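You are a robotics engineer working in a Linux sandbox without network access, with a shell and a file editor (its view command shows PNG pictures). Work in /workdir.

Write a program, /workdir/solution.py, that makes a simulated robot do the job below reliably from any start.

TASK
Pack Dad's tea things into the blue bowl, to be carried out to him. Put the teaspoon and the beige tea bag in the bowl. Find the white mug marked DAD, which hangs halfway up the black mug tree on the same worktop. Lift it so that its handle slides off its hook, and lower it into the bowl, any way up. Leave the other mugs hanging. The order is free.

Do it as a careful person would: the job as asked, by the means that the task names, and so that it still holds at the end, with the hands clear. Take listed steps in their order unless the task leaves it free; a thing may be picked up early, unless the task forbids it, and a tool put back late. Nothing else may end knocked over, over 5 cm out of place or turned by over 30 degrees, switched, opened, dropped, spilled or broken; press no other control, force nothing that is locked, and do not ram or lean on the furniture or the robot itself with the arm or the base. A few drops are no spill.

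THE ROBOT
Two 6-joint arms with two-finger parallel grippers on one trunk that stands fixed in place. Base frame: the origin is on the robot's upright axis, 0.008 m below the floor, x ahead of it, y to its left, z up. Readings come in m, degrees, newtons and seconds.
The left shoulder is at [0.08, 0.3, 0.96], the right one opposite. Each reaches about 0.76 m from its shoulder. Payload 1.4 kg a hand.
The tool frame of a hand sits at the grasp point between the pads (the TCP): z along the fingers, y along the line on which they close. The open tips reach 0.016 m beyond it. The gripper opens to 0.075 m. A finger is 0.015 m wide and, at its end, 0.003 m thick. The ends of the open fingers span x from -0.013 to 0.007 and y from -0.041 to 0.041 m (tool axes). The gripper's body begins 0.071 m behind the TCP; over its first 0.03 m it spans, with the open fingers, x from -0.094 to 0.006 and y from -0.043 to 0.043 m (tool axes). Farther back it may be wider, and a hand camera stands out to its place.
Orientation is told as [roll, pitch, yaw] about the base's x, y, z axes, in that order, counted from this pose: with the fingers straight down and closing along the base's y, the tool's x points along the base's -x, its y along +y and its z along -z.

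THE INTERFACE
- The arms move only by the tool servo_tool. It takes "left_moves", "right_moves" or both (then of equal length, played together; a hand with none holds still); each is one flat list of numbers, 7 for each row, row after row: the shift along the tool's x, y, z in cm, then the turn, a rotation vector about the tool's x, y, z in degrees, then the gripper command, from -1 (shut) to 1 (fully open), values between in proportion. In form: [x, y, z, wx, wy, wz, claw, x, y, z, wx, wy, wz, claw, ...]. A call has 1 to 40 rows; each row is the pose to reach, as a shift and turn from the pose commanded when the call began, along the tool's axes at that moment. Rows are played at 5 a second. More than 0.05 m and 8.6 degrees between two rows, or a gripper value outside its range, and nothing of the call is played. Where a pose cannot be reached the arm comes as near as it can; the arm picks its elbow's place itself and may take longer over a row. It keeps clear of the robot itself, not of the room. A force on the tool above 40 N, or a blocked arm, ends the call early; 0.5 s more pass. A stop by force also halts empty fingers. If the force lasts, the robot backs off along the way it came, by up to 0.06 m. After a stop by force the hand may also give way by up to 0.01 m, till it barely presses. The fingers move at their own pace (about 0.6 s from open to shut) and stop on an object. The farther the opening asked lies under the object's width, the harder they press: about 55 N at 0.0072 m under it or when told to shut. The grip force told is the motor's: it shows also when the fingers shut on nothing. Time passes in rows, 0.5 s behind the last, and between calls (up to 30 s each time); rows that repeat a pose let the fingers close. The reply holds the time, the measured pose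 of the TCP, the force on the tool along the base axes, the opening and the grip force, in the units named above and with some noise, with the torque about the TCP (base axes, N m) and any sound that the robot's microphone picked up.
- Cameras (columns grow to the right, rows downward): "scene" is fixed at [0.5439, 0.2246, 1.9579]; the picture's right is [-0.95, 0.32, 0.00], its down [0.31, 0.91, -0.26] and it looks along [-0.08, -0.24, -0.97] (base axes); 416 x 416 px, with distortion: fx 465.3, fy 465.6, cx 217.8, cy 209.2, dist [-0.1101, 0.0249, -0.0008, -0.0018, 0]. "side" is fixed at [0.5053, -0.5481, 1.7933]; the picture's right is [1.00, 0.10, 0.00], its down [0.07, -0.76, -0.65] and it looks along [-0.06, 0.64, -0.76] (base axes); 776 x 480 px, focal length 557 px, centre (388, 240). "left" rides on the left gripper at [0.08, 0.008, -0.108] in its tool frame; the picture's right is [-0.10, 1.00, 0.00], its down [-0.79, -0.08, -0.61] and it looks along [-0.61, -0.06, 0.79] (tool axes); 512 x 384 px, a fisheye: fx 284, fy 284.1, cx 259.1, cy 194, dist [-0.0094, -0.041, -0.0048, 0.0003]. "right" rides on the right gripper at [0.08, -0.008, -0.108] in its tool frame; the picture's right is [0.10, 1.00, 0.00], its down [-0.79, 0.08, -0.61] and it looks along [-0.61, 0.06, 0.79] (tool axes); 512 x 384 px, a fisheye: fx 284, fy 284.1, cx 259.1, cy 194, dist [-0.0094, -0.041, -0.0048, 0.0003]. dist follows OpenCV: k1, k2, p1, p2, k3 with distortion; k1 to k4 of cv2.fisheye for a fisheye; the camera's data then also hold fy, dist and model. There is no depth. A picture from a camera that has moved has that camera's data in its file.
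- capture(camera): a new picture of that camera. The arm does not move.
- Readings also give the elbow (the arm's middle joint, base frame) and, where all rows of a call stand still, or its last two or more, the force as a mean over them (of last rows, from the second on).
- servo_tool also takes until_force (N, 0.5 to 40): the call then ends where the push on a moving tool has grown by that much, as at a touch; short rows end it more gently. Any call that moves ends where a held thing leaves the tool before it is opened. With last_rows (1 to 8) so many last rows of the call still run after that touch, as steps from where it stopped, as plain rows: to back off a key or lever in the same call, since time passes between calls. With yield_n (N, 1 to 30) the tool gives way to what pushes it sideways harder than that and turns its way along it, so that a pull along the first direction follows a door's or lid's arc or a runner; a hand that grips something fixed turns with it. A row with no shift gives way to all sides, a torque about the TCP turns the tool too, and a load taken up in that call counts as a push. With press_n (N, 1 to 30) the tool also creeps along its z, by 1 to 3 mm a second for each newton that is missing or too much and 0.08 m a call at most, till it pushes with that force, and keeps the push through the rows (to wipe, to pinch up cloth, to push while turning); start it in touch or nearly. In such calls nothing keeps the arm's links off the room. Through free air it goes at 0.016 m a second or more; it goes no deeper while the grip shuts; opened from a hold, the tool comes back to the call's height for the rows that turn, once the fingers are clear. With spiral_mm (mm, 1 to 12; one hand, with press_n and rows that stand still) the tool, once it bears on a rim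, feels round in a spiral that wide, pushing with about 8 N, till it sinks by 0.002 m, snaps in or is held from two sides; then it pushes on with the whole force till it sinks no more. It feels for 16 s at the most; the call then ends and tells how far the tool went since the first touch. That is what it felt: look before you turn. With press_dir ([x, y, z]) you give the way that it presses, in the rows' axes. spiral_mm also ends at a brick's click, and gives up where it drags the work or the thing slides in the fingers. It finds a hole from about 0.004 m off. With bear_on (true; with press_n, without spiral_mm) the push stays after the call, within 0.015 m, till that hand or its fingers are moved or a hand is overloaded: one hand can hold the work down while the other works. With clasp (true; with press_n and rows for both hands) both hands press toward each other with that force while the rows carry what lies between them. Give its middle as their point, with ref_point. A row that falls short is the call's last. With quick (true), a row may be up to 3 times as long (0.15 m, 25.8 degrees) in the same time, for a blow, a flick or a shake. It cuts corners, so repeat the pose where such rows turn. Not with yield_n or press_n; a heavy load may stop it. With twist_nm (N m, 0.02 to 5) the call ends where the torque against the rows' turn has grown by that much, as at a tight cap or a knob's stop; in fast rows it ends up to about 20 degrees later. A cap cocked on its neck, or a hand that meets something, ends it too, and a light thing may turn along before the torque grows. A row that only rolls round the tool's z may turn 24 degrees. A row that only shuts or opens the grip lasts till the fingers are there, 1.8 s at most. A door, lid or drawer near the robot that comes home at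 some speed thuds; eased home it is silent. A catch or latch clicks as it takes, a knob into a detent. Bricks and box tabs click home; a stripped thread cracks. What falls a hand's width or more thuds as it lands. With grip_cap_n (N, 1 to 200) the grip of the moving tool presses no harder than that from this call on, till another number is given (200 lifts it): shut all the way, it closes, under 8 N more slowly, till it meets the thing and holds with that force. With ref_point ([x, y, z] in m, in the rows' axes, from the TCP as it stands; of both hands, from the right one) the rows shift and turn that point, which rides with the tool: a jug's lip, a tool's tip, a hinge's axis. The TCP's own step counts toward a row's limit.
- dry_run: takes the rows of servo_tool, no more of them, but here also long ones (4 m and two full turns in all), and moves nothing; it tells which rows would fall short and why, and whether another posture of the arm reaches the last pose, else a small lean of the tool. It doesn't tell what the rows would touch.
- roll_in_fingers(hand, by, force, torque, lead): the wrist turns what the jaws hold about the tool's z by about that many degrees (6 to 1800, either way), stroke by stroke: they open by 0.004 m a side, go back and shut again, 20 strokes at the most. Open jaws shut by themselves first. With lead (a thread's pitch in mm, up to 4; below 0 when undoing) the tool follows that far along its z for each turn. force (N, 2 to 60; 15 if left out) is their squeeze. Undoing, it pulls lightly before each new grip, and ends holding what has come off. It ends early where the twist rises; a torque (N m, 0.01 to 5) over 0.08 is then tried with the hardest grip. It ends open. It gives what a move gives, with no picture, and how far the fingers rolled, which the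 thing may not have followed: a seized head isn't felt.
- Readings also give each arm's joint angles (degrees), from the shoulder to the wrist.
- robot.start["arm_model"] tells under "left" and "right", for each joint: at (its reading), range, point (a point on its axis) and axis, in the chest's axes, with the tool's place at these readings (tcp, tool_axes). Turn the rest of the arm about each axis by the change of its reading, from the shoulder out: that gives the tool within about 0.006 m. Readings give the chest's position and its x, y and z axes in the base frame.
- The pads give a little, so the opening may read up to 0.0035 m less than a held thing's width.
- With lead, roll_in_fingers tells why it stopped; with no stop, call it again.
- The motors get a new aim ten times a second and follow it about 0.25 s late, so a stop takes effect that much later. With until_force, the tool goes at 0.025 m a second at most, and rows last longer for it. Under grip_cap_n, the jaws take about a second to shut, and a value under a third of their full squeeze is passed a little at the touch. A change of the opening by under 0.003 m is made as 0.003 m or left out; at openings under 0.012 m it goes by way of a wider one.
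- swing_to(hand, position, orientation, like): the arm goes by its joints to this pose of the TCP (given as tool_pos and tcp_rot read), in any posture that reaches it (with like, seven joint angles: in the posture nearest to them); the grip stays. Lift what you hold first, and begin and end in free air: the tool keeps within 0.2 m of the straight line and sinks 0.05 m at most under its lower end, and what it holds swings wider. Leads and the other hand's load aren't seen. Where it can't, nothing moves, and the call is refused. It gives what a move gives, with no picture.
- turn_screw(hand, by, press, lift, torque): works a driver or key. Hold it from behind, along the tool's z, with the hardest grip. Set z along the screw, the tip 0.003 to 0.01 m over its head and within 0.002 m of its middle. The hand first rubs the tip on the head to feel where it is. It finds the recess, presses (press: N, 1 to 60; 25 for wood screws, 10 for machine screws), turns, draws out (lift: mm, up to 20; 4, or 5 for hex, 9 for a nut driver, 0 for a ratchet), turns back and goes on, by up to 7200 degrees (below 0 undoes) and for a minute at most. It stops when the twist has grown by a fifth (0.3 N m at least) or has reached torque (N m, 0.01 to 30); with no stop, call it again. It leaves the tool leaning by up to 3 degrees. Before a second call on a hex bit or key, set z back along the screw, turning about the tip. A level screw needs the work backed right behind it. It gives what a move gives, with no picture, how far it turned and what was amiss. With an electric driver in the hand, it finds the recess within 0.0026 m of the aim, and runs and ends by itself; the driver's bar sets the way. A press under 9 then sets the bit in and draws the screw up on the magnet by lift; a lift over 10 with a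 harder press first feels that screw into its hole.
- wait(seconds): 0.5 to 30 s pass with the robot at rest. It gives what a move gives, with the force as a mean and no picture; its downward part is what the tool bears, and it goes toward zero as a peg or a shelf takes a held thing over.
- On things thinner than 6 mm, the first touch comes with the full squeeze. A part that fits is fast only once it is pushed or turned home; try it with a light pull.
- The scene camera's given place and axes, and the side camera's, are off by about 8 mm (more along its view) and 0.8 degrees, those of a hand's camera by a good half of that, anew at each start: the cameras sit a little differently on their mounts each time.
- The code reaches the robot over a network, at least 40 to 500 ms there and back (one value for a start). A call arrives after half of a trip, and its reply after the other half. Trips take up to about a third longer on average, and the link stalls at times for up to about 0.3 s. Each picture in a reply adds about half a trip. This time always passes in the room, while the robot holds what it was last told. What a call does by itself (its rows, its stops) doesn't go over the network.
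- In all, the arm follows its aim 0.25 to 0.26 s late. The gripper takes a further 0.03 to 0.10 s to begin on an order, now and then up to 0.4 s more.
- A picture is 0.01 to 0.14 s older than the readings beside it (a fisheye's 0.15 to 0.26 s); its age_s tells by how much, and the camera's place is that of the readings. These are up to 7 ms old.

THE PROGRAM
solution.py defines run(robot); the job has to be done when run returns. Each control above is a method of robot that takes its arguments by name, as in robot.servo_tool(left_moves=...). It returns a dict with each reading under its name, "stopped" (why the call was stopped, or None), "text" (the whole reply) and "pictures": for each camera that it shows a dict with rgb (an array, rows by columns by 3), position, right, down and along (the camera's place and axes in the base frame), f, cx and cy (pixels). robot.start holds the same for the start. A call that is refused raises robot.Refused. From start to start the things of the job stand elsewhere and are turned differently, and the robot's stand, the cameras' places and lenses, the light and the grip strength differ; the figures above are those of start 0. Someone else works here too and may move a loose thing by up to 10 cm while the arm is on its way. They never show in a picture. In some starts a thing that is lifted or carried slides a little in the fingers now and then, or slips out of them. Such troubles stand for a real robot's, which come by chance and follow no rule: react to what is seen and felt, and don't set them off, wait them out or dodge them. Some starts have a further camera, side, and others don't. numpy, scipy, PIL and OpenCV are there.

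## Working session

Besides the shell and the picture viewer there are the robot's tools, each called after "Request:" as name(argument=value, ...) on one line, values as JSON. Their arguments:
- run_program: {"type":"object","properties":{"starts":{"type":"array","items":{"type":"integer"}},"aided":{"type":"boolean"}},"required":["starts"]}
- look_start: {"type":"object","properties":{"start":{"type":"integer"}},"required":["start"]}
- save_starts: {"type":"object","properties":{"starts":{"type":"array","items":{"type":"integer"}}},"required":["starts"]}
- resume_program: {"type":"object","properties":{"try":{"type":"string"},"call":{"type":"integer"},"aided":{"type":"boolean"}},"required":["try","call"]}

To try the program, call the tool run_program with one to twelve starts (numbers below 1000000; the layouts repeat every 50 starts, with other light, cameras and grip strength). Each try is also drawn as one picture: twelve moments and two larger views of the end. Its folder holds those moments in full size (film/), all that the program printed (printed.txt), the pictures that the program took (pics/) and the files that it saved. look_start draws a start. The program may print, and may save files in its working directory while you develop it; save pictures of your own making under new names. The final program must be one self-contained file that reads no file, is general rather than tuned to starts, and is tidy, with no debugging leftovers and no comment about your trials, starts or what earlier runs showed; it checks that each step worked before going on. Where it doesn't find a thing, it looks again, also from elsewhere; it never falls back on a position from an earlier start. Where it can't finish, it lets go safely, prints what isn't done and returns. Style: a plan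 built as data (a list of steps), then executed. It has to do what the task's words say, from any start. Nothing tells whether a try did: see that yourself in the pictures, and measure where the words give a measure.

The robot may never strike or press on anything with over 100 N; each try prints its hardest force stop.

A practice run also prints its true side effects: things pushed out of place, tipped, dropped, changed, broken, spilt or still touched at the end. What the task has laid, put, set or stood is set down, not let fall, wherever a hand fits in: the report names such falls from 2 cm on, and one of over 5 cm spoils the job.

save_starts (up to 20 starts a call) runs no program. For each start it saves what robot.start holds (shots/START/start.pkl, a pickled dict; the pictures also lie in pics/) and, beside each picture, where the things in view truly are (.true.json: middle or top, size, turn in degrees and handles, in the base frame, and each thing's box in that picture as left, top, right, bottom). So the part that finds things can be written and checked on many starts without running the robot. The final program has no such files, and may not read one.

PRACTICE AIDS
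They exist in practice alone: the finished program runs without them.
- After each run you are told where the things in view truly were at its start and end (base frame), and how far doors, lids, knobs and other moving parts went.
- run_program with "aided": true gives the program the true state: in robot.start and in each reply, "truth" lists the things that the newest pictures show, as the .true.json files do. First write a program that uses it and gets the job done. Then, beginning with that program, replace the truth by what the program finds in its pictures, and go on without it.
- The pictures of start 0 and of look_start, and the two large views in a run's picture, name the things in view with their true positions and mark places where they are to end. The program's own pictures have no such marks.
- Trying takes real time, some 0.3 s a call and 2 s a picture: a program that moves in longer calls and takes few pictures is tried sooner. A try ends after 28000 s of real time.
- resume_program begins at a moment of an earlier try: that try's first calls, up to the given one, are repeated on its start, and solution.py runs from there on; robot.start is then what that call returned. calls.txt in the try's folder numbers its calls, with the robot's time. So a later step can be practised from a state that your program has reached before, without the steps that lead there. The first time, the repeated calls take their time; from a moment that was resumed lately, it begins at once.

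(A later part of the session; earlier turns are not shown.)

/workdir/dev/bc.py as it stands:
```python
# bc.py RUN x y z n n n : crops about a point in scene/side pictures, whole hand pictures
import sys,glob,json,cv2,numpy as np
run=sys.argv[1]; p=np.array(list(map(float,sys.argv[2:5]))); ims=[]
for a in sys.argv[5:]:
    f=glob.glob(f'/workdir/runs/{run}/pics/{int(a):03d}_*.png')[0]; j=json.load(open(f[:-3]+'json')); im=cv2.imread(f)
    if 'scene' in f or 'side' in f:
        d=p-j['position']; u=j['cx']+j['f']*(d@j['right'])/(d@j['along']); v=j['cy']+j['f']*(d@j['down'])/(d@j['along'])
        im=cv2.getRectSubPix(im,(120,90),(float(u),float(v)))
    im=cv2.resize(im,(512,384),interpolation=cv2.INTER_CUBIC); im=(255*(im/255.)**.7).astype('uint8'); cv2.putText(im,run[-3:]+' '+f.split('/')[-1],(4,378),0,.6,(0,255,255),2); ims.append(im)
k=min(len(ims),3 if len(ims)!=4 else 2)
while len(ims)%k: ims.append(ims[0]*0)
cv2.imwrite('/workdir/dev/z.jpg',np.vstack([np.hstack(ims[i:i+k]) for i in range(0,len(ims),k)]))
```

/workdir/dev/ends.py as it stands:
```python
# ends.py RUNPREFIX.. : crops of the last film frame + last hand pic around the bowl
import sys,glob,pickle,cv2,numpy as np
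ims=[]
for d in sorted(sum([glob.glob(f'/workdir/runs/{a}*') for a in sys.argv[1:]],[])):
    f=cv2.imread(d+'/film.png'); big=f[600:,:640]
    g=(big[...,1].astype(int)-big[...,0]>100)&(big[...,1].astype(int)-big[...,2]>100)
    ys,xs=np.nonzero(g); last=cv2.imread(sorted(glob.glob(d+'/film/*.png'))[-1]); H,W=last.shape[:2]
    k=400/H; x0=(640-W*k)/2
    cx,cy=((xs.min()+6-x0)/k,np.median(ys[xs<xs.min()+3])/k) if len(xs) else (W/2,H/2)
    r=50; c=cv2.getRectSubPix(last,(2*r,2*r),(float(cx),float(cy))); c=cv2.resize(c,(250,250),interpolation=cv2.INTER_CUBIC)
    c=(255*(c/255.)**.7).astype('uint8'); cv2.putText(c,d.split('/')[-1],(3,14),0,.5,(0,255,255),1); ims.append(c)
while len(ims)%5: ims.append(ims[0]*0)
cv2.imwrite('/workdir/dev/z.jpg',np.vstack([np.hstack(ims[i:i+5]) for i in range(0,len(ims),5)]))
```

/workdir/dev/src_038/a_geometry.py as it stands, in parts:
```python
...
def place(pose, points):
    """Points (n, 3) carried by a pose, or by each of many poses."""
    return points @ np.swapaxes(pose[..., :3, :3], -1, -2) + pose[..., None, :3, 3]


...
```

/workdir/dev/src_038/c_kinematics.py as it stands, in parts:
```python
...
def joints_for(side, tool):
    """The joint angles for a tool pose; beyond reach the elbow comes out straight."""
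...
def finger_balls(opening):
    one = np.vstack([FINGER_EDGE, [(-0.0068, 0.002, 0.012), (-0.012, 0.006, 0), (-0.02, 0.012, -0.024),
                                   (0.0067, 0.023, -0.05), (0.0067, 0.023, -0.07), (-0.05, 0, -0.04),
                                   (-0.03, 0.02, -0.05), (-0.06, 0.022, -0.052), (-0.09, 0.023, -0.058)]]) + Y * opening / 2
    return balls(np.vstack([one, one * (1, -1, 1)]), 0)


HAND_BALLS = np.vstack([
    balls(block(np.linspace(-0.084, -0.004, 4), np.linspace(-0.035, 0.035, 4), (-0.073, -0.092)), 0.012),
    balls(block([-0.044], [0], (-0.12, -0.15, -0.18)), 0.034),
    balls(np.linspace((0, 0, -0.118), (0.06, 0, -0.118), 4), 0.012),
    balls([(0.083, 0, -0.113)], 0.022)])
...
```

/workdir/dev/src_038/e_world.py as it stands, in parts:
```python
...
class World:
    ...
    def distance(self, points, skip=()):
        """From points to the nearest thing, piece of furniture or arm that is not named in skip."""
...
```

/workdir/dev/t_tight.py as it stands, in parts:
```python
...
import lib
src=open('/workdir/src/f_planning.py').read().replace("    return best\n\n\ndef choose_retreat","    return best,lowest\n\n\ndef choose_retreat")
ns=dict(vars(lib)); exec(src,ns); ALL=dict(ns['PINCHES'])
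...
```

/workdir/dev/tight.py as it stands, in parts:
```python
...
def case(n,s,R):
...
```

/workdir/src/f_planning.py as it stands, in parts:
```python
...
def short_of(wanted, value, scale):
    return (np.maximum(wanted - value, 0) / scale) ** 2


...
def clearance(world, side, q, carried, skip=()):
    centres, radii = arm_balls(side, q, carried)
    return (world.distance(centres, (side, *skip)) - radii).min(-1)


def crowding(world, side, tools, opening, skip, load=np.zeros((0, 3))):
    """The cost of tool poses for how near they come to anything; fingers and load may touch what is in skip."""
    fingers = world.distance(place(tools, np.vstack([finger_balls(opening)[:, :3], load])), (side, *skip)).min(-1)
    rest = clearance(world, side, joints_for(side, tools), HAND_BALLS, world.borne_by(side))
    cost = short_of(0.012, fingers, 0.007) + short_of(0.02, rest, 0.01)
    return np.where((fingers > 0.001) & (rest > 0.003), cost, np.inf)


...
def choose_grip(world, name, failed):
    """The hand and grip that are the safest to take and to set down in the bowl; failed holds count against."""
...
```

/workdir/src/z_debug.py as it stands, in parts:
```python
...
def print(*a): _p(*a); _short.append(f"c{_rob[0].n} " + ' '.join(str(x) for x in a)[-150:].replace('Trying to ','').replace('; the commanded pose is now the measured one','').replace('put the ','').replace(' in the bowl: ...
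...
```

```bash
cd /workdir && ./mk final && cmp solution.py dev/final_044.py; awk '/locate teaspoon/{f=1} /take teaspoon/{f=0} f' runs/045_start468/detail.txt | grep "pic\|Trying" | cut -c1-150 | head -24; ls runs/044_start468/pics | grep png | sed -n 18,42p | tr '\n' ' '
```

```text
  pic14 c43 scene bowl+1.00/1.0 tree+0.87/0.7 room+0.95/0.7 spoon+1.00/1.0 |  bowl[8,-1,1]  bag[0,4,8] poon[8,-1,2] dad [0. 0.]
  pic15 c45 right bowl.0.85/0.2 spoon+0.64/1.0 |  bowl[7,-3,2]  bag[-1,3,8] poon[6,-3,2] dad [0. 0.]
  pic16 c47 right spoon+0.64/1.0 |  bowl[7,-2,1]  bag[-1,4,8] poon[7,-2,1] dad [0. 0.]
  pic17 c49 right spoon+0.74/1.0 |  bowl[6,-3,2]  bag[-2,3,8] poon[5,-4,2] dad [0. 0.]
  pic20 c68 scene bowl+1.00/1.0 tree+0.88/0.7 room+0.98/0.7 |  bowl[6,-3,2]  bag[-2,3,8] poon[6,-3,2] dad [0. 0.]
  pic21 c70 right bowl+0.89/0.5 room+1.00/0.3 spoon+0.85/1.0 |  bowl[6,-3,1]  bag[-2,3,8] poon[6,-4,1] dad [0. 0.]
  pic22 c72 right bowl+0.87/0.4 room.0.97/0.2 spoonX0.00/0.9 |  bowl[6,-3,1]  bag[-2,2,8] poon[7,68,1] dad [0. 0.]
Trying to put the teaspoon in the bowl: the teaspoon no longer shows where it was
  pic23 c75 scene bowl+1.00/1.0 tree+0.87/0.7 room+0.98/0.7 spoonX0.00/1.0 |  bowl[6,-3,1]  bag[-2,2,8] poon[5,-4,1] dad [0. 0.]
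  pic24 c77 right bowl+0.92/0.4 room.1.00/0.2 spoon+0.90/1.0 |  bowl[6,-4,1]  bag[-2,2,8] poon[6,-5,1] dad [0. 0.]
  pic25 c79 right spoon+0.94/0.9 |  bowl[6,-3,1]  bag[-2,2,8] poon[6,-5,1] dad [0. 0.]
  pic26 c81 right spoon+0.94/0.9 |  bowl[5,-4,1]  bag[-3,2,7] poon[6,-6,1] dad [0. 0.]
  pic29 c99 scene bowl+1.00/1.0 tree+0.86/0.7 room+1.00/0.7 |  bowl[5,-4,1]  bag[-3,2,7] poon[5,-5,1] dad [0. 0.]
  pic30 c101 right bowl+0.91/0.6 tree.0.68/0.2 room+1.00/0.4 spoon+0.84/1.0 |  bowl[5,-4,1]  bag[-3,2,7] poon[5,-6,1] dad [0. 0.]
  pic31 c103 right bowl+0.87/0.4 room+1.00/0.3 spoon+0.99/0.9 |  bowl[6,-4,0]  bag[-2,2,7] poon[5,-6,0] dad [0. 0.]
  pic32 c105 right bowl+0.84/0.3 room+1.00/0.3 spoon+0.99/0.9 |  bowl[6,-4,1]  bag[-2,2,7] poon[5,-7,0] dad [0. 0.]
053_scene.png 054_scene.png 055_scene.png 058_right.png 062_scene.png 065_right.png 069_scene.png 071_right.png 074_right.png 079_scene.png 081_right.png 084_right.png 086_right.png 091_scene.png 093_right.png 095_right.png 098_right.png 113_right.png 114_scene.png 116_right.png 118_right.png 122_right.png 125_right.png 126_scene.png 129_right.png 
```

```bash
cd /workdir && python3 dev/bc.py 044_start468 0.561 -0.217 0.905 55 58 65 74 86 91
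```

```text
(no output)
```

View /workdir/dev/z.jpg

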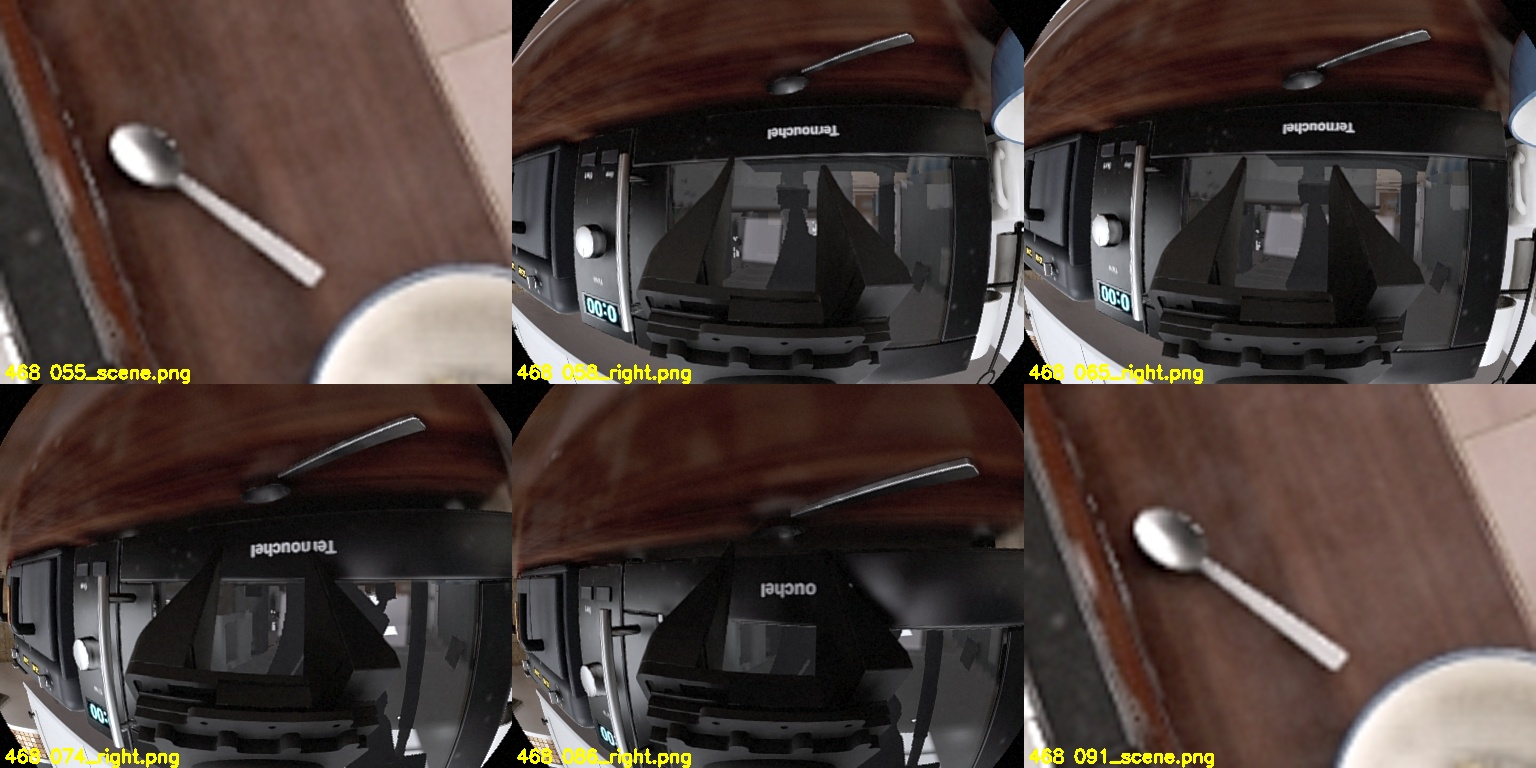

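```bash
cd /workdir/dev && cat > t_lim.py <<'E'
from tight import *
out=[]
for s in range(50):
    w=case('teaspoon',s,0); side,g=choose_grip(w,'teaspoon',[])
    f=w.distance(place(g.at,finger_balls(g.opening)[:,:3]),(side,'teaspoon','worktop')).min(); r=clearance(w,side,joints_for(side,g.at[None]),HAND_BALLS)[0]
    if f<.006 or r<.008 or not g.opening: out.append(f"{s}: o{g.opening*1000:.0f} f{f*1000:.1f} r{r*1000:.1f}")
print('; '.join(out))
E
python3 t_lim.py; cd ..; python3 - <<'E'
def sub(f,a,b):
    s=open(f).read(); assert s.count(a)==1,(f,a,s.count(a)); open(f,'w').write(s.replace(a,b))
sub('src/f_planning.py','''    cost = short_of(0.012, fingers, 0.007) + short_of(0.02, rest, 0.01)
    return np.where((fingers > 0.001) & (rest > 0.003), cost, np.inf)
''','''    spare = np.minimum(fingers - 0.001, rest - 0.003)
    cost = short_of(0.012, fingers, 0.007) + short_of(0.02, rest, 0.01) + short_of(0.004, spare, 0.0012)
    return np.where(spare > 0, cost, np.inf)
''')
E
cd dev; python3 t_lim.py
```

```text
18: o46 f1.1 r7.2; 22: o0 f9.8 r8.2; 36: o46 f2.1 r4.2
18: o46 f8.2 r5.9; 22: o0 f9.8 r8.2; 36: o46 f6.8 r5.7
```

```bash
cd /workdir && ./mk final && cp solution.py dev/final_046.py && wc -l solution.py
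```

```text
1691 solution.py
```

Request:
run_program(starts=[474,475,476,477,478,479,480,481,482,483,484,485])

```text
start 474: the program ran to its end; ended at 278 s after 145 calls; force stops 0; side effects: none; picture: runs/046_start474/film.png
truly, at the start (base frame, m): teaspoon middle [0.631, -0.131, 0.913], turned -45.0 degrees; cereal bowl middle [0.584, 0.027, 0.94], turned -91.0 degrees; tea bag middle [0.524, 0.159, 0.913], turned -42.0 degrees; mug middle [0.717, 0.146, 1.101], turned 164.0 degrees; microwave stop button middle [0.67, -0.412, 0.957], slid to -0.0 (shut 0.0, open 0.002); microwave start button middle [0.669, -0.456, 0.957], slid to -0.0 (shut 0.0, open 0.002); microwave time dial middle [0.661, -0.434, 1.058], turned to 0.0 degrees (shut 0.0, open 330.0); microwave door middle [0.689, -0.195, 1.053], turned to 0.0 degrees (shut 0.0, open 100.0); mug middle [0.768, 0.2, 0.986], turned 109.0 degrees; mug middle [0.742, 0.063, 0.986], turned -131.0 degrees; mug tree middle [0.794, 0.124, 1.117], turned -91.0 degrees
truly, at the end (base frame, m): teaspoon middle [0.583, 0.008, 0.95], turned 81.0 degrees; cereal bowl middle [0.584, 0.027, 0.94], turned -91.0 degrees; tea bag middle [0.584, 0.025, 0.92], turned -20.0 degrees; mug middle [0.575, 0.042, 0.986], turned -146.0 degrees; microwave door middle [0.689, -0.195, 1.053], turned to 0.0 degrees (shut 0.0, open 100.0); microwave time dial middle [0.661, -0.434, 1.058], turned to 0.0 degrees (shut 0.0, open 330.0)
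truly, parts that move: microwave stop button slides from 0 (shut) to 2 (open) mm: -0 at the start, -0 to -0 on the way, -0 at the end; microwave start button slides from 0 (shut) to 2 (open) mm: -0 at the start, -0 to -0 on the way, -0 at the end; microwave time dial turns from 0 (shut) to 330 (open) degrees: 0 at the start, 0 to 0 on the way, 0 at the end; microwave door turns from 0 (shut) to 100 (open) degrees: 0 at the start, 0 to 0 on the way, 0 at the end; pan cupboard door turns from 0 (shut) to 108 (open) degrees: 0 at the start, 0 to 0 on the way, 0 at the end; microwave turntable turns from 0 (shut) to 90 (open) degrees: 0 at the start, 0 to 0 on the way, 0 at the end
Trying to put the teaspoon in the bowl: the hand does not get to its place

start 475: the program ran to its end; ended at 256 s after 140 calls; force stops 0; side effects: none; picture: runs/046_start475/film.png
truly, at the start (base frame, m): teaspoon middle [0.533, -0.26, 0.906], turned 73.0 degrees; cereal bowl middle [0.562, -0.025, 0.933], turned -177.0 degrees; tea bag middle [0.598, 0.143, 0.906], turned 119.0 degrees; mug middle [0.72, 0.105, 1.094], turned 159.0 degrees; microwave door middle [0.65, -0.317, 1.046], turned to 0.0 degrees (shut 0.0, open 100.0); microwave stop button middle [0.611, -0.532, 0.95], slid to -0.0 (shut 0.0, open 0.002); microwave start button middle [0.606, -0.575, 0.95], slid to -0.0 (shut 0.0, open 0.002); microwave time dial middle [0.6, -0.553, 1.051], turned to 0.0 degrees (shut 0.0, open 330.0); mug middle [0.775, 0.154, 0.979], turned 104.0 degrees; microwave turntable middle [0.824, -0.344, 0.951], turned to 0.0 degrees (shut 0.0, open 90.0); pan cupboard door middle [0.517, -0.103, 0.502], turned to 0.0 degrees (shut 0.0, open 108.0)
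truly, at the end (base frame, m): teaspoon middle [0.552, -0.042, 0.942], turned 62.0 degrees; cereal bowl middle [0.562, -0.025, 0.933], turned -177.0 degrees; tea bag middle [0.559, -0.03, 0.916], turned 68.0 degrees; mug middle [0.559, -0.006, 0.977], turned -178.0 degrees; microwave door middle [0.65, -0.317, 1.046], turned to 0.0 degrees (shut 0.0, open 100.0)
truly, parts that move: microwave door turns from 0 (shut) to 100 (open) degrees: 0 at the start, 0 to 0 on the way, 0 at the end; microwave stop button slides from 0 (shut) to 2 (open) mm: -0 at the start, -0 to -0 on the way, -0 at the end; microwave start button slides from 0 (shut) to 2 (open) mm: -0 at the start, -0 to -0 on the way, -0 at the end; microwave time dial turns from 0 (shut) to 330 (open) degrees: 0 at the start, 0 to 0 on the way, 0 at the end; microwave turntable turns from 0 (shut) to 90 (open) degrees: 0 at the start, 0 to 0 on the way, 0 at the end; pan cupboard door turns from 0 (shut) to 108 (open) degrees: 0 at the start, 0 to 0 on the way, 0 at the end
Trying to put the tea bag in the bowl: stopped in row 13 (left hand): the held thing left the tool; the commanded pose is now the measured one

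start 476: the program ran to its end; ended at 202 s after 118 calls; force stops 0; side effects: none; picture: runs/046_start476/film.png
truly, at the start (base frame, m): teaspoon middle [0.508, -0.03, 0.913], turned -177.0 degrees; cereal bowl middle [0.562, 0.081, 0.94], turned -97.0 degrees; tea bag middle [0.582, 0.209, 0.913], turned -22.0 degrees; mug middle [0.707, 0.185, 1.1], turned 158.0 degrees; microwave stop button middle [0.589, -0.453, 0.956], slid to -0.0 (shut 0.0, open 0.002); microwave start button middle [0.584, -0.497, 0.956], slid to -0.0 (shut 0.0, open 0.002); microwave time dial middle [0.578, -0.474, 1.058], turned to 0.0 degrees (shut 0.0, open 330.0); microwave door middle [0.632, -0.239, 1.053], turned to 0.0 degrees (shut 0.0, open 100.0); mug middle [0.764, 0.234, 0.985], turned 103.0 degrees; mug middle [0.723, 0.1, 0.985], turned -137.0 degrees; mug tree middle [0.782, 0.155, 1.116], turned -97.0 degrees
truly, at the end (base frame, m): teaspoon middle [0.59, 0.109, 0.954], turned -169.0 degrees; cereal bowl middle [0.562, 0.081, 0.94], turned -97.0 degrees; tea bag middle [0.584, 0.083, 0.928], turned 5.0 degrees; mug middle [0.541, 0.09, 0.978], turned 96.0 degrees; microwave door middle [0.632, -0.239, 1.053], turned to 0.0 degrees (shut 0.0, open 100.0); microwave time dial middle [0.578, -0.474, 1.058], turned to 0.0 degrees (shut 0.0, open 330.0); microwave stop button middle [0.589, -0.453, 0.956], slid to -0.0 (shut 0.0, open 0.002); microwave start button middle [0.584, -0.497, 0.956], slid to -0.0 (shut 0.0, open 0.002)
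truly, parts that move: microwave stop button slides from 0 (shut) to 2 (open) mm: -0 at the start, -0 to -0 on the way, -0 at the end; microwave start button slides from 0 (shut) to 2 (open) mm: -0 at the start, -0 to -0 on the way, -0 at the end; microwave time dial turns from 0 (shut) to 330 (open) degrees: 0 at the start, 0 to 0 on the way, 0 at the end; microwave door turns from 0 (shut) to 100 (open) degrees: 0 at the start, 0 to 0 on the way, 0 at the end; microwave turntable turns from 0 (shut) to 90 (open) degrees: 0 at the start, 0 to 0 on the way, 0 at the end; pan cupboard door turns from 0 (shut) to 108 (open) degrees: 0 at the start, 0 to 0 on the way, 0 at the end

start 477: the program ran to its end; ended at 227 s after 118 calls; force stops 0; side effects: none; picture: runs/046_start477/film.png
truly, at the start (base frame, m): teaspoon middle [0.612, -0.177, 0.922], turned -53.0 degrees; cereal bowl middle [0.614, 0.028, 0.949], turned -83.0 degrees; tea bag middle [0.681, 0.164, 0.922], turned 42.0 degrees; mug middle [0.731, 0.164, 1.11], turned 172.0 degrees; microwave door middle [0.757, -0.268, 1.062], turned to 0.0 degrees (shut 0.0, open 100.0); mug middle [0.774, 0.224, 0.995], turned 117.0 degrees; microwave stop button middle [0.767, -0.486, 0.965], slid to -0.0 (shut 0.0, open 0.002); mug middle [0.766, 0.085, 0.995], turned -123.0 degrees; microwave start button middle [0.772, -0.529, 0.965], slid to -0.0 (shut 0.0, open 0.002); mug tree middle [0.81, 0.152, 1.126], turned -83.0 degrees
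truly, at the end (base frame, m): teaspoon middle [0.599, 0.041, 0.959], turned -28.0 degrees; cereal bowl middle [0.614, 0.029, 0.949], turned -83.0 degrees; tea bag middle [0.612, 0.03, 0.929], turned 77.0 degrees; mug middle [0.612, 0.012, 0.997], turned 136.0 degrees
truly, parts that move: microwave door turns from 0 (shut) to 100 (open) degrees: 0 at the start, 0 to 0 on the way, 0 at the end; microwave stop button slides from 0 (shut) to 2 (open) mm: -0 at the start, -0 to -0 on the way, -0 at the end; microwave start button slides from 0 (shut) to 2 (open) mm: -0 at the start, -0 to -0 on the way, -0 at the end; microwave turntable turns from 0 (shut) to 90 (open) degrees: 0 at the start, 0 to 0 on the way, 0 at the end; microwave time dial turns from 0 (shut) to 330 (open) degrees: 0 at the start, 0 to 0 on the way, 0 at the end; pan cupboard door turns from 0 (shut) to 108 (open) degrees: 0 at the start, 0 to 0 on the way, 0 at the end

start 478: the program ran to its end; ended at 243 s after 130 calls; force stops 0; side effects: none; picture: runs/046_start478/film.png
truly, at the start (base frame, m): teaspoon middle [0.63, -0.037, 0.923], turned -179.0 degrees; cereal bowl middle [0.557, 0.075, 0.95], turned 94.0 degrees; tea bag middle [0.594, 0.217, 0.923], turned 114.0 degrees; mug middle [0.692, 0.22, 1.11], turned 170.0 degrees; microwave stop button middle [0.705, -0.403, 0.966], slid to -0.0 (shut 0.0, open 0.002); microwave start button middle [0.709, -0.446, 0.966], slid to -0.0 (shut 0.0, open 0.002); mug middle [0.738, 0.279, 0.995], turned 115.0 degrees; microwave door middle [0.703, -0.184, 1.063], turned to 0.0 degrees (shut 0.0, open 100.0); microwave time dial middle [0.698, -0.425, 1.068], turned to 0.0 degrees (shut 0.0, open 330.0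); mug middle [0.725, 0.14, 0.995], turned -125.0 degrees; mug tree middle [0.771, 0.206, 1.127], turned -85.0 degrees
truly, at the end (base frame, m): teaspoon middle [0.617, 0.062, 0.967], turned -127.0 degrees; cereal bowl middle [0.576, 0.054, 0.95], turned 77.0 degrees; tea bag middle [0.575, 0.056, 0.932], turned 138.0 degrees; mug middle [0.56, 0.068, 0.99], turned 73.0 degrees
truly, parts that move: microwave stop button slides from 0 (shut) to 2 (open) mm: -0 at the start, -0 to -0 on the way, -0 at the end; microwave start button slides from 0 (shut) to 2 (open) mm: -0 at the start, -0 to -0 on the way, -0 at the end; microwave door turns from 0 (shut) to 100 (open) degrees: 0 at the start, 0 to 0 on the way, 0 at the end; microwave time dial turns from 0 (shut) to 330 (open) degrees: 0 at the start, 0 to 0 on the way, 0 at the end; microwave turntable turns from 0 (shut) to 90 (open) degrees: 0 at the start, 0 to 0 on the way, 0 at the end; pan cupboard door turns from 0 (shut) to 108 (open) degrees: 0 at the start, 0 to 0 on the way, 0 at the end

start 479: the program ran to its end; ended at 219 s after 112 calls; force stops 0; side effects: none; picture: runs/046_start479/film.png
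truly, at the start (base frame, m): teaspoon middle [0.573, -0.109, 0.915], turned -43.0 degrees; cereal bowl middle [0.595, 0.042, 0.943], turned -101.0 degrees; tea bag middle [0.629, 0.19, 0.915], turned 78.0 degrees; mug middle [0.764, 0.179, 1.103], turned 160.0 degrees; microwave stop button middle [0.671, -0.49, 0.959], slid to -0.0 (shut 0.0, open 0.002); microwave door middle [0.704, -0.274, 1.056], turned to 0.0 degrees (shut 0.0, open 100.0); microwave start button middle [0.667, -0.533, 0.959], slid to -0.0 (shut 0.0, open 0.002); microwave time dial middle [0.66, -0.511, 1.06], turned to 0.0 degrees (shut 0.0, open 330.0); mug middle [0.818, 0.229, 0.988], turned 105.0 degrees
truly, at the end (base frame, m): teaspoon middle [0.559, 0.034, 0.958], turned 49.0 degrees; cereal bowl middle [0.595, 0.042, 0.943], turned -101.0 degrees; tea bag middle [0.593, 0.041, 0.922], turned 73.0 degrees; mug middle [0.603, 0.033, 0.987], turned -176.0 degrees; microwave door middle [0.704, -0.274, 1.056], turned to 0.0 degrees (shut 0.0, open 100.0)
truly, parts that move: microwave stop button slides from 0 (shut) to 2 (open) mm: -0 at the start, -0 to -0 on the way, -0 at the end; microwave door turns from 0 (shut) to 100 (open) degrees: 0 at the start, 0 to 0 on the way, 0 at the end; microwave start button slides from 0 (shut) to 2 (open) mm: -0 at the start, -0 to -0 on the way, -0 at the end; microwave time dial turns from 0 (shut) to 330 (open) degrees: 0 at the start, 0 to 0 on the way, 0 at the end; microwave turntable turns from 0 (shut) to 90 (open) degrees: 0 at the start, 0 to 0 on the way, 0 at the end; pan cupboard door turns from 0 (shut) to 108 (open) degrees: 0 at the start, 0 to 0 on the way, 0 at the end

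start 480: the program ran to its end; ended at 255 s after 131 calls; force stops 0; side effects: none; picture: runs/046_start480/film.png
truly, at the start (base frame, m): teaspoon middle [0.561, -0.099, 0.909], turned -69.0 degrees; cereal bowl middle [0.548, 0.139, 0.936], turned 1.0 degrees; tea bag middle [0.577, 0.298, 0.909], turned -47.0 degrees; mug middle [0.702, 0.281, 1.096], turned 167.0 degrees; microwave stop button middle [0.689, -0.36, 0.952], slid to -0.0 (shut 0.0, open 0.002); microwave start button middle [0.69, -0.404, 0.952], slid to -0.0 (shut 0.0, open 0.002); microwave time dial middle [0.68, -0.382, 1.054], turned to 0.0 degrees (shut 0.0, open 330.0); mug middle [0.732, 0.199, 0.981], turned -128.0 degrees; mug middle [0.75, 0.338, 0.981], turned 112.0 degrees; microwave door middle [0.696, -0.142, 1.049], turned to 0.0 degrees (shut 0.0, open 100.0); mug tree middle [0.78, 0.263, 1.112], turned -88.0 degrees; bakeware cupboard door middle [0.554, -0.471, 0.504], turned to 0.0 degrees (shut 0.0, open 108.0)
truly, at the end (base frame, m): teaspoon middle [0.51, 0.153, 0.954], turned -13.0 degrees; cereal bowl middle [0.548, 0.139, 0.936], turned 1.0 degrees; tea bag middle [0.549, 0.14, 0.915], turned -18.0 degrees; mug middle [0.55, 0.15, 0.986], turned 137.0 degrees; microwave time dial middle [0.68, -0.382, 1.054], turned to 0.0 degrees (shut 0.0, open 330.0); microwave door middle [0.696, -0.142, 1.049], turned to 0.0 degrees (shut 0.0, open 100.0)
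truly, parts that move: microwave stop button slides from 0 (shut) to 2 (open) mm: -0 at the start, -0 to -0 on the way, -0 at the end; microwave start button slides from 0 (shut) to 2 (open) mm: -0 at the start, -0 to -0 on the way, -0 at the end; microwave time dial turns from 0 (shut) to 330 (open) degrees: 0 at the start, 0 to 0 on the way, 0 at the end; microwave door turns from 0 (shut) to 100 (open) degrees: 0 at the start, 0 to 0 on the way, 0 at the end; bakeware cupboard door turns from 0 (shut) to 108 (open) degrees: 0 at the start, 0 to 0 on the way, 0 at the end; microwave turntable turns from 0 (shut) to 90 (open) degrees: 0 at the start, 0 to 0 on the way, 0 at the end; pan cupboard door turns from 0 (shut) to 108 (open) degrees: 0 at the start, 0 to 0 on the way, 0 at the end
Trying to put the teaspoon in the bowl: the teaspoon lies otherwise than the grip was planned for
Trying to lower the mug marked DAD into the bowl: the mug lies otherwise than the grip was planned for

start 481: the program ran to its end; ended at 204 s after 117 calls; force stops 0; side effects: none; picture: runs/046_start481/film.png
truly, at the start (base frame, m): teaspoon middle [0.552, -0.193, 0.918], turned -102.0 degrees; cereal bowl middle [0.557, 0.055, 0.945], turned 179.0 degrees; tea bag middle [0.644, 0.195, 0.918], turned 177.0 degrees; mug middle [0.721, 0.186, 1.106], turned 166.0 degrees; microwave stop button middle [0.692, -0.468, 0.962], slid to -0.0 (shut 0.0, open 0.002); microwave door middle [0.704, -0.25, 1.058], turned to 0.0 degrees (shut 0.0, open 100.0); microwave start button middle [0.692, -0.512, 0.962], slid to -0.0 (shut 0.0, open 0.002); microwave time dial middle [0.683, -0.49, 1.063], turned to 0.0 degrees (shut 0.0, open 330.0); mug middle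 [0.771, 0.242, 0.991], turned 111.0 degrees; mug middle [0.749, 0.104, 0.991], turned -129.0 degrees; mug tree middle [0.799, 0.167, 1.122], turned -89.0 degrees
truly, at the end (base frame, m): teaspoon middle [0.578, 0.082, 0.961], turned -144.0 degrees; cereal bowl middle [0.557, 0.055, 0.945], turned 179.0 degrees; tea bag middle [0.558, 0.056, 0.925], turned 164.0 degrees; mug middle [0.542, 0.045, 0.989], turned 116.0 degrees
truly, parts that move: microwave stop button slides from 0 (shut) to 2 (open) mm: -0 at the start, -0 to -0 on the way, -0 at the end; microwave door turns from 0 (shut) to 100 (open) degrees: 0 at the start, 0 to 0 on the way, 0 at the end; microwave start button slides from 0 (shut) to 2 (open) mm: -0 at the start, -0 to -0 on the way, -0 at the end; microwave time dial turns from 0 (shut) to 330 (open) degrees: 0 at the start, 0 to 0 on the way, 0 at the end; microwave turntable turns from 0 (shut) to 90 (open) degrees: 0 at the start, 0 to 0 on the way, 0 at the end; pan cupboard door turns from 0 (shut) to 108 (open) degrees: 0 at the start, 0 to 0 on the way, 0 at the end

start 482: the program ran to its end; ended at 255 s after 123 calls; force stops 0; side effects: none; picture: runs/046_start482/film.png
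truly, at the start (base frame, m): teaspoon middle [0.579, -0.136, 0.903], turned 173.0 degrees; cereal bowl middle [0.556, -0.026, 0.931], turned 172.0 degrees; tea bag middle [0.53, 0.192, 0.903], turned -153.0 degrees; mug middle [0.721, 0.13, 1.091], turned 160.0 degrees; microwave stop button middle [0.608, -0.454, 0.947], slid to -0.0 (shut 0.0, open 0.002); microwave start button middle [0.605, -0.498, 0.947], slid to -0.0 (shut 0.0, open 0.002); microwave door middle [0.643, -0.239, 1.044], turned to 0.0 degrees (shut 0.0, open 100.0); microwave time dial middle [0.598, -0.476, 1.048], turned to 0.0 degrees (shut 0.0, open 330.0); mug middle [0.776, 0.181, 0.976], turned 105.0 degrees; mug middle [0.74, 0.046, 0.976], turned -135.0 degrees
truly, at the end (base frame, m): teaspoon middle [0.581, -0.016, 0.945], turned -150.0 degrees; cereal bowl middle [0.556, -0.025, 0.931], turned 172.0 degrees; tea bag middle [0.562, -0.022, 0.914], turned -103.0 degrees; mug middle [0.534, -0.022, 0.971], turned 95.0 degrees; microwave door middle [0.643, -0.239, 1.044], turned to 0.0 degrees (shut 0.0, open 100.0); microwave time dial middle [0.598, -0.476, 1.048], turned to 0.0 degrees (shut 0.0, open 330.0); microwave stop button middle [0.608, -0.454, 0.947], slid to -0.0 (shut 0.0, open 0.002)
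truly, parts that move: microwave stop button slides from 0 (shut) to 2 (open) mm: -0 at the start, -0 to -0 on the way, -0 at the end; microwave start button slides from 0 (shut) to 2 (open) mm: -0 at the start, -0 to -0 on the way, -0 at the end; microwave door turns from 0 (shut) to 100 (open) degrees: 0 at the start, 0 to 0 on the way, 0 at the end; microwave time dial turns from 0 (shut) to 330 (open) degrees: 0 at the start, 0 to 0 on the way, 0 at the end; microwave turntable turns from 0 (shut) to 90 (open) degrees: 0 at the start, 0 to 0 on the way, 0 at the end; pan cupboard door turns from 0 (shut) to 108 (open) degrees: 0 at the start, 0 to 0 on the way, 0 at the end

start 483: the program ran to its end; ended at 244 s after 127 calls; force stops 0; side effects: none; picture: runs/046_start483/film.png
truly, at the start (base frame, m): teaspoon middle [0.565, -0.118, 0.922], turned -5.0 degrees; cereal bowl middle [0.561, 0.085, 0.949], turned -103.0 degrees; tea bag middle [0.568, 0.245, 0.922], turned 94.0 degrees; mug middle [0.735, 0.223, 1.109], turned 168.0 degrees; microwave stop button middle [0.677, -0.372, 0.965], slid to -0.0 (shut 0.0, open 0.002); microwave start button middle [0.679, -0.416, 0.965], slid to -0.0 (shut 0.0, open 0.002); microwave time dial middle [0.669, -0.395, 1.067], turned to 0.0 degrees (shut 0.0, open 330.0); microwave door middle [0.684, -0.154, 1.062], turned to 0.0 degrees (shut 0.0, open 100.0); mug middle [0.783, 0.28, 0.994], turned 113.0 degrees; mug middle [0.765, 0.142, 0.994], turned -127.0 degrees; mug tree middle [0.813, 0.206, 1.125], turned -87.0 degrees; bakeware cupboard door middle [0.543, -0.483, 0.517], turned to 0.0 degrees (shut 0.0, open 108.0)
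truly, at the end (base frame, m): teaspoon middle [0.53, 0.093, 0.962], turned -56.0 degrees; cereal bowl middle [0.561, 0.085, 0.949], turned -103.0 degrees; tea bag middle [0.559, 0.087, 0.928], turned 83.0 degrees; mug middle [0.57, 0.069, 0.991], turned -148.0 degrees; microwave door middle [0.684, -0.154, 1.062], turned to 0.0 degrees (shut 0.0, open 100.0); microwave time dial middle [0.669, -0.395, 1.067], turned to 0.0 degrees (shut 0.0, open 330.0)
truly, parts that move: microwave stop button slides from 0 (shut) to 2 (open) mm: -0 at the start, -0 to -0 on the way, -0 at the end; microwave start button slides from 0 (shut) to 2 (open) mm: -0 at the start, -0 to -0 on the way, -0 at the end; microwave time dial turns from 0 (shut) to 330 (open) degrees: 0 at the start, 0 to 0 on the way, 0 at the end; microwave door turns from 0 (shut) to 100 (open) degrees: 0 at the start, 0 to 0 on the way, 0 at the end; bakeware cupboard door turns from 0 (shut) to 108 (open) degrees: 0 at the start, 0 to 0 on the way, 0 at the end; microwave turntable turns from 0 (shut) to 90 (open) degrees: 0 at the start, 0 to 0 on the way, 0 at the end; pan cupboard door turns from 0 (shut) to 108 (open) degrees: 0 at the start, 0 to 0 on the way, 0 at the end

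start 484: the program ran to its end; ended at 221 s after 123 calls; force stops 0; side effects: none; picture: runs/046_start484/film.png
truly, at the start (base frame, m): teaspoon middle [0.588, -0.065, 0.904], turned -9.0 degrees; cereal bowl middle [0.538, 0.114, 0.931], turned -83.0 degrees; tea bag middle [0.582, 0.35, 0.904], turned -101.0 degrees; mug middle [0.656, 0.249, 1.092], turned 172.0 degrees; microwave stop button middle [0.68, -0.318, 0.947], slid to -0.0 (shut 0.0, open 0.002); microwave start button middle [0.685, -0.362, 0.947], slid to -0.0 (shut 0.0, open 0.002); microwave time dial middle [0.674, -0.341, 1.049], turned to 0.0 degrees (shut 0.0, open 330.0); microwave door middle [0.672, -0.1, 1.044], turned to 0.0 degrees (shut 0.0, open 100.0); mug middle [0.7, 0.31, 0.977], turned 117.0 degrees; mug middle [0.691, 0.17, 0.977], turned -123.0 degrees; bakeware cupboard door middle [0.554, -0.438, 0.5], turned to 0.0 degrees (shut 0.0, open 108.0); mug tree middle [0.735, 0.237, 1.108], turned -83.0 degrees
truly, at the end (base frame, m): teaspoon middle [0.521, 0.093, 0.942], turned 39.0 degrees; cereal bowl middle [0.538, 0.114, 0.931], turned -83.0 degrees; tea bag middle [0.519, 0.109, 0.919], turned -78.0 degrees; mug middle [0.536, 0.126, 0.974], turned -162.0 degrees; microwave time dial middle [0.674, -0.341, 1.049], turned to 0.0 degrees (shut 0.0, open 330.0); microwave door middle [0.672, -0.1, 1.044], turned to 0.0 degrees (shut 0.0, open 100.0)
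truly, parts that move: microwave stop button slides from 0 (shut) to 2 (open) mm: -0 at the start, -0 to -0 on the way, -0 at the end; microwave start button slides from 0 (shut) to 2 (open) mm: -0 at the start, -0 to -0 on the way, -0 at the end; microwave time dial turns from 0 (shut) to 330 (open) degrees: 0 at the start, 0 to 0 on the way, 0 at the end; microwave door turns from 0 (shut) to 100 (open) degrees: 0 at the start, 0 to 0 on the way, 0 at the end; bakeware cupboard door turns from 0 (shut) to 108 (open) degrees: 0 at the start, 0 to 0 on the way, 0 at the end; microwave turntable turns from 0 (shut) to 90 (open) degrees: 0 at the start, 0 to 0 on the way, 0 at the end; pan cupboard door turns from 0 (shut) to 108 (open) degrees: 0 at the start, 0 to 0 on the way, 0 at the end
Trying to put the teaspoon in the bowl: the teaspoon lies otherwise than the grip was planned for

start 485: the program ran to its end; ended at 246 s after 124 calls; force stops 0; side effects: none; picture: runs/046_start485/film.png
truly, at the start (base frame, m): teaspoon middle [0.554, -0.13, 0.914], turned -33.0 degrees; cereal bowl middle [0.572, 0.117, 0.941], turned -163.0 degrees; tea bag middle [0.616, 0.272, 0.914], turned 140.0 degrees; mug middle [0.722, 0.268, 1.102], turned 165.0 degrees; microwave stop button middle [0.678, -0.384, 0.957], slid to -0.0 (shut 0.0, open 0.002); microwave start button middle [0.677, -0.428, 0.957], slid to -0.0 (shut 0.0, open 0.002); microwave time dial middle [0.669, -0.406, 1.059], turned to 0.0 degrees (shut 0.0, open 330.0); microwave door middle [0.695, -0.167, 1.054], turned to 0.0 degrees (shut 0.0, open 100.0); mug middle [0.747, 0.185, 0.987], turned -130.0 degrees; mug middle [0.772, 0.323, 0.987], turned 110.0 degrees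; mug tree middle [0.799, 0.247, 1.118], turned -90.0 degrees; bakeware cupboard door middle [0.538, -0.488, 0.51], turned to 0.0 degrees (shut 0.0, open 108.0)
truly, at the end (base frame, m): teaspoon middle [0.557, 0.15, 0.956], turned -108.0 degrees; cereal bowl middle [0.572, 0.117, 0.941], turned -163.0 degrees; tea bag middle [0.571, 0.118, 0.921], turned 133.0 degrees; mug middle [0.577, 0.111, 0.986], turned 129.0 degrees; microwave time dial middle [0.669, -0.406, 1.059], turned to 0.0 degrees (shut 0.0, open 330.0); microwave door middle [0.695, -0.167, 1.054], turned to 0.0 degrees (shut 0.0, open 100.0)
truly, parts that move: microwave stop button slides from 0 (shut) to 2 (open) mm: -0 at the start, -0 to -0 on the way, -0 at the end; microwave start button slides from 0 (shut) to 2 (open) mm: -0 at the start, -0 to -0 on the way, -0 at the end; microwave time dial turns from 0 (shut) to 330 (open) degrees: 0 at the start, 0 to 0 on the way, 0 at the end; microwave door turns from 0 (shut) to 100 (open) degrees: 0 at the start, 0 to 0 on the way, 0 at the end; bakeware cupboard door turns from 0 (shut) to 108 (open) degrees: 0 at the start, 0 to 0 on the way, 0 at the end; microwave turntable turns from 0 (shut) to 90 (open) degrees: 0 at the start, 0 to 0 on the way, 0 at the end; pan cupboard door turns from 0 (shut) to 108 (open) degrees: 0 at the start, 0 to 0 on the way, 0 at the end
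```

```bash
cd /workdir && cmp solution.py dev/final_046.py && echo same && python3 dev/ends.py 046 && ls -la dev/z.jpg && wc -l solution.py
```

```text
same
-rw-r--r-- 1 agent agent 170174 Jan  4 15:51 dev/z.jpg
1691 solution.py
```

View /workdir/dev/z.jpg

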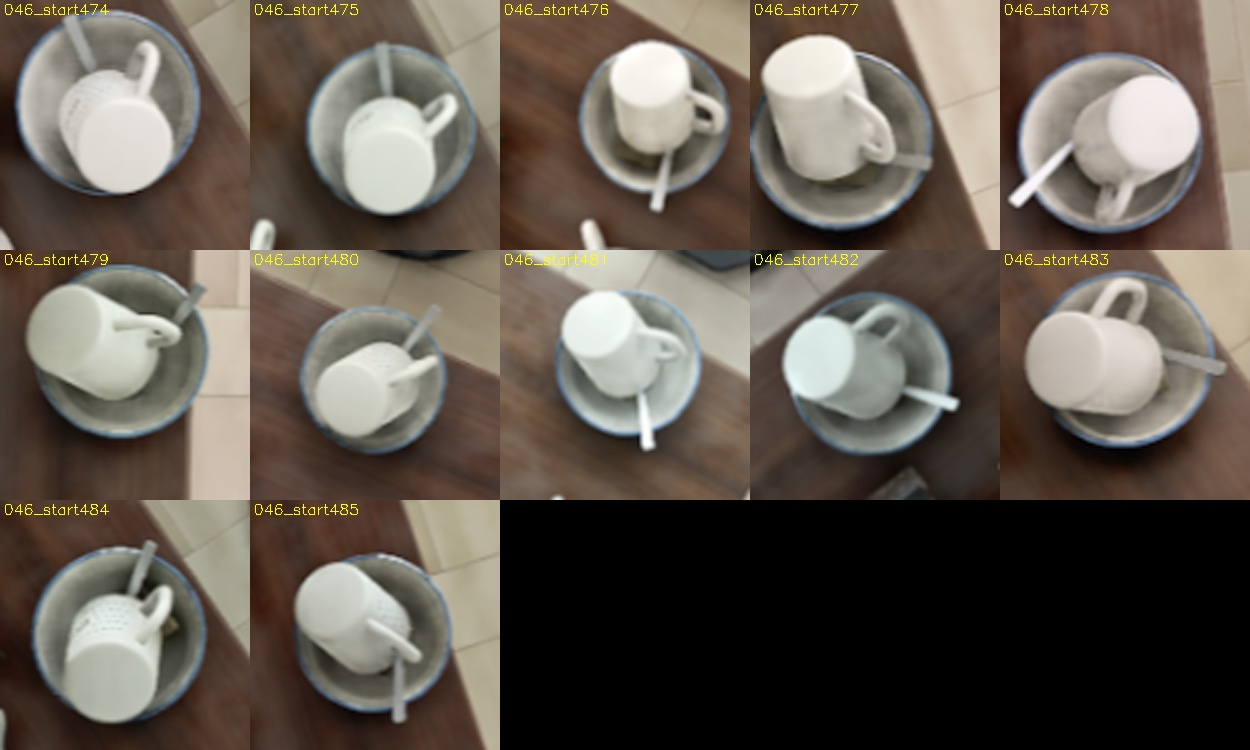

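```bash
cd /workdir && cat dev/ends.py; ls; grep -n -i -E "truth|open\(|imwrite|\.save|pickle|start [0-9]|trial|earlier run|debug" solution.py | head -20; tail -90 solution.py
```

```text
# ends.py RUNPREFIX.. : crops of the last film frame + last hand pic around the bowl
import sys,glob,pickle,cv2,numpy as np
ims=[]
for d in sorted(sum([glob.glob(f'/workdir/runs/{a}*') for a in sys.argv[1:]],[])):
    f=cv2.imread(d+'/film.png'); big=f[600:,:640]
    g=(big[...,1].astype(int)-big[...,0]>100)&(big[...,1].astype(int)-big[...,2]>100)
    ys,xs=np.nonzero(g); last=cv2.imread(sorted(glob.glob(d+'/film/*.png'))[-1]); H,W=last.shape[:2]
    k=400/H; x0=(640-W*k)/2
    cx,cy=((xs.min()+6-x0)/k,np.median(ys[xs<xs.min()+3])/k) if len(xs) else (W/2,H/2)
    r=50; c=cv2.getRectSubPix(last,(2*r,2*r),(float(cx),float(cy))); c=cv2.resize(c,(250,250),interpolation=cv2.INTER_CUBIC)
    c=(255*(c/255.)**.7).astype('uint8'); cv2.putText(c,d.split('/')[-1],(3,14),0,.5,(0,255,255),1); ims.append(c)
while len(ims)%5: ims.append(ims[0]*0)
cv2.imwrite('/workdir/dev/z.jpg',np.vstack([np.hstack(ims[i:i+5]) for i in range(0,len(ims),5)]))
dev
mk
pics
runs
shots
solution.py
src
start0
855:def way_into_open(world, name, site):
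887:        draw, cost = way_into_open(world, name, site[0])
1073:        trials = bends + scale * rng.normal(size=(40, 3, 6)) * [[1], [0.4], [0.2]] * np.linspace(0, 1, 40)[:, None, None]
1074:        bends = trials[np.argmin(judge(route(trials, 20))[0])]
            arm.glide(pose, within=0.005)
        arm.glide(along(Z, 0.012) @ self.way_back[0], step=0.008)
        arm.lower(self.way_back[0], doubt=0.01)
        self.let_go(name)

    def lay_down(self, name):
        """Leave the held thing on whatever is under it."""
        height = place(self.world.pose(name), SKIN[name])[:, 2].min() - self.world.height()
        self.arm.lower(along(Z, -height) @ self.arm.tool(), doubt=0.005)
        self.let_go(name)

    def confirm(self, name):
        """See from above that the thing has arrived."""
        if not self.bowl_has_more():
            self.world.forget(name)
            raise Setback(f"the {name} does not show in the bowl")
        self.contents = self.inside
        self.look("scene", name)

    def withdraw(self, _):
        """Take the hands clear, and see that nothing has come out of the bowl again."""
        self.park(*SIDES)
        view = self.picture("scene")
        for name in self.world.borne_by("bowl"):
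            if self.search_worktop(view, name):
                print(f"Not done: the {name} lies outside the bowl again")

    def recover(self, name):
        """After a setback, find out what the hand holds and get it into free air."""
        world, arm = self.world, self.arm
        if arm is None:
            return
        if self.state(name) == HELD:
            arm.jaws(0, GRIP_FORCE[name])
            if not self.still_holds(name):
                world.forget(name)
                arm.weight = 0.0
            elif not self.lifted:
                self.put_back(name)
            else:
                arm.glide(choose_retreat(world, arm.side, 0.05))
                return
        arm.jaws(arm.opening or self.grip.opening)
        if world.distance(origin(arm.tool())[None], SIDES)[0] < 0.06:
            arm.glide(choose_retreat(world, arm.side, 0.06))


# Each action of a step is done if the step's thing is in the state beside it.
Step = namedtuple("Step", "goal thing actions")
LOOKING_ROUND = [(LOOSE, Job.find_worktop), (LOOSE, Job.find_fingers), (LOOSE, Job.survey)]
PACKING = [(LOOSE, Job.locate), (LOOSE, Job.reach), (LOOSE, Job.slide_out), (LOOSE, Job.take),
           (HELD, Job.carry), (HELD, Job.set_down), (PACKED, Job.confirm)]
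GIVING_UP = [(HELD, Job.put_back), (HELD, Job.lay_down), (HELD, Job.let_go)]
PLAN = [
    Step("find the bowl and the mug tree", None, LOOKING_ROUND),
    Step("put the tea bag in the bowl", "tea bag", PACKING),
    Step("put the teaspoon in the bowl", "teaspoon", PACKING),
    Step("lower the mug marked DAD into the bowl", "mug", [(LOOSE, Job.read_mugs), *PACKING]),
    Step("take the hands clear", None, [(LOOSE, Job.withdraw)]),
]
ATTEMPTS = 10


def succeeds(job, step, actions):
    try:
        for state, action in actions:
            if job.state(step.thing) == state:
                action(job, step.thing)
    except (Setback, np.linalg.LinAlgError) as setback:
        print(f"Trying to {step.goal}: {setback}")
        return False
    return True


def carry_out(job, step):
    job.arm, job.viewpoints, job.empty_spots, job.missed = None, [], [], []
    for _ in range(ATTEMPTS):
        if succeeds(job, step, step.actions):
            return True
        succeeds(job, step, [(job.state(step.thing), Job.recover)])
    for action in GIVING_UP:
        succeeds(job, step, [action])
    return False


def run(robot):
    job = Job(robot)
    undone = [step for step in PLAN[1:] if not carry_out(job, step)] if carry_out(job, PLAN[0]) else PLAN
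    for step in undone:
        print(f"Not done: {step.goal}")
```

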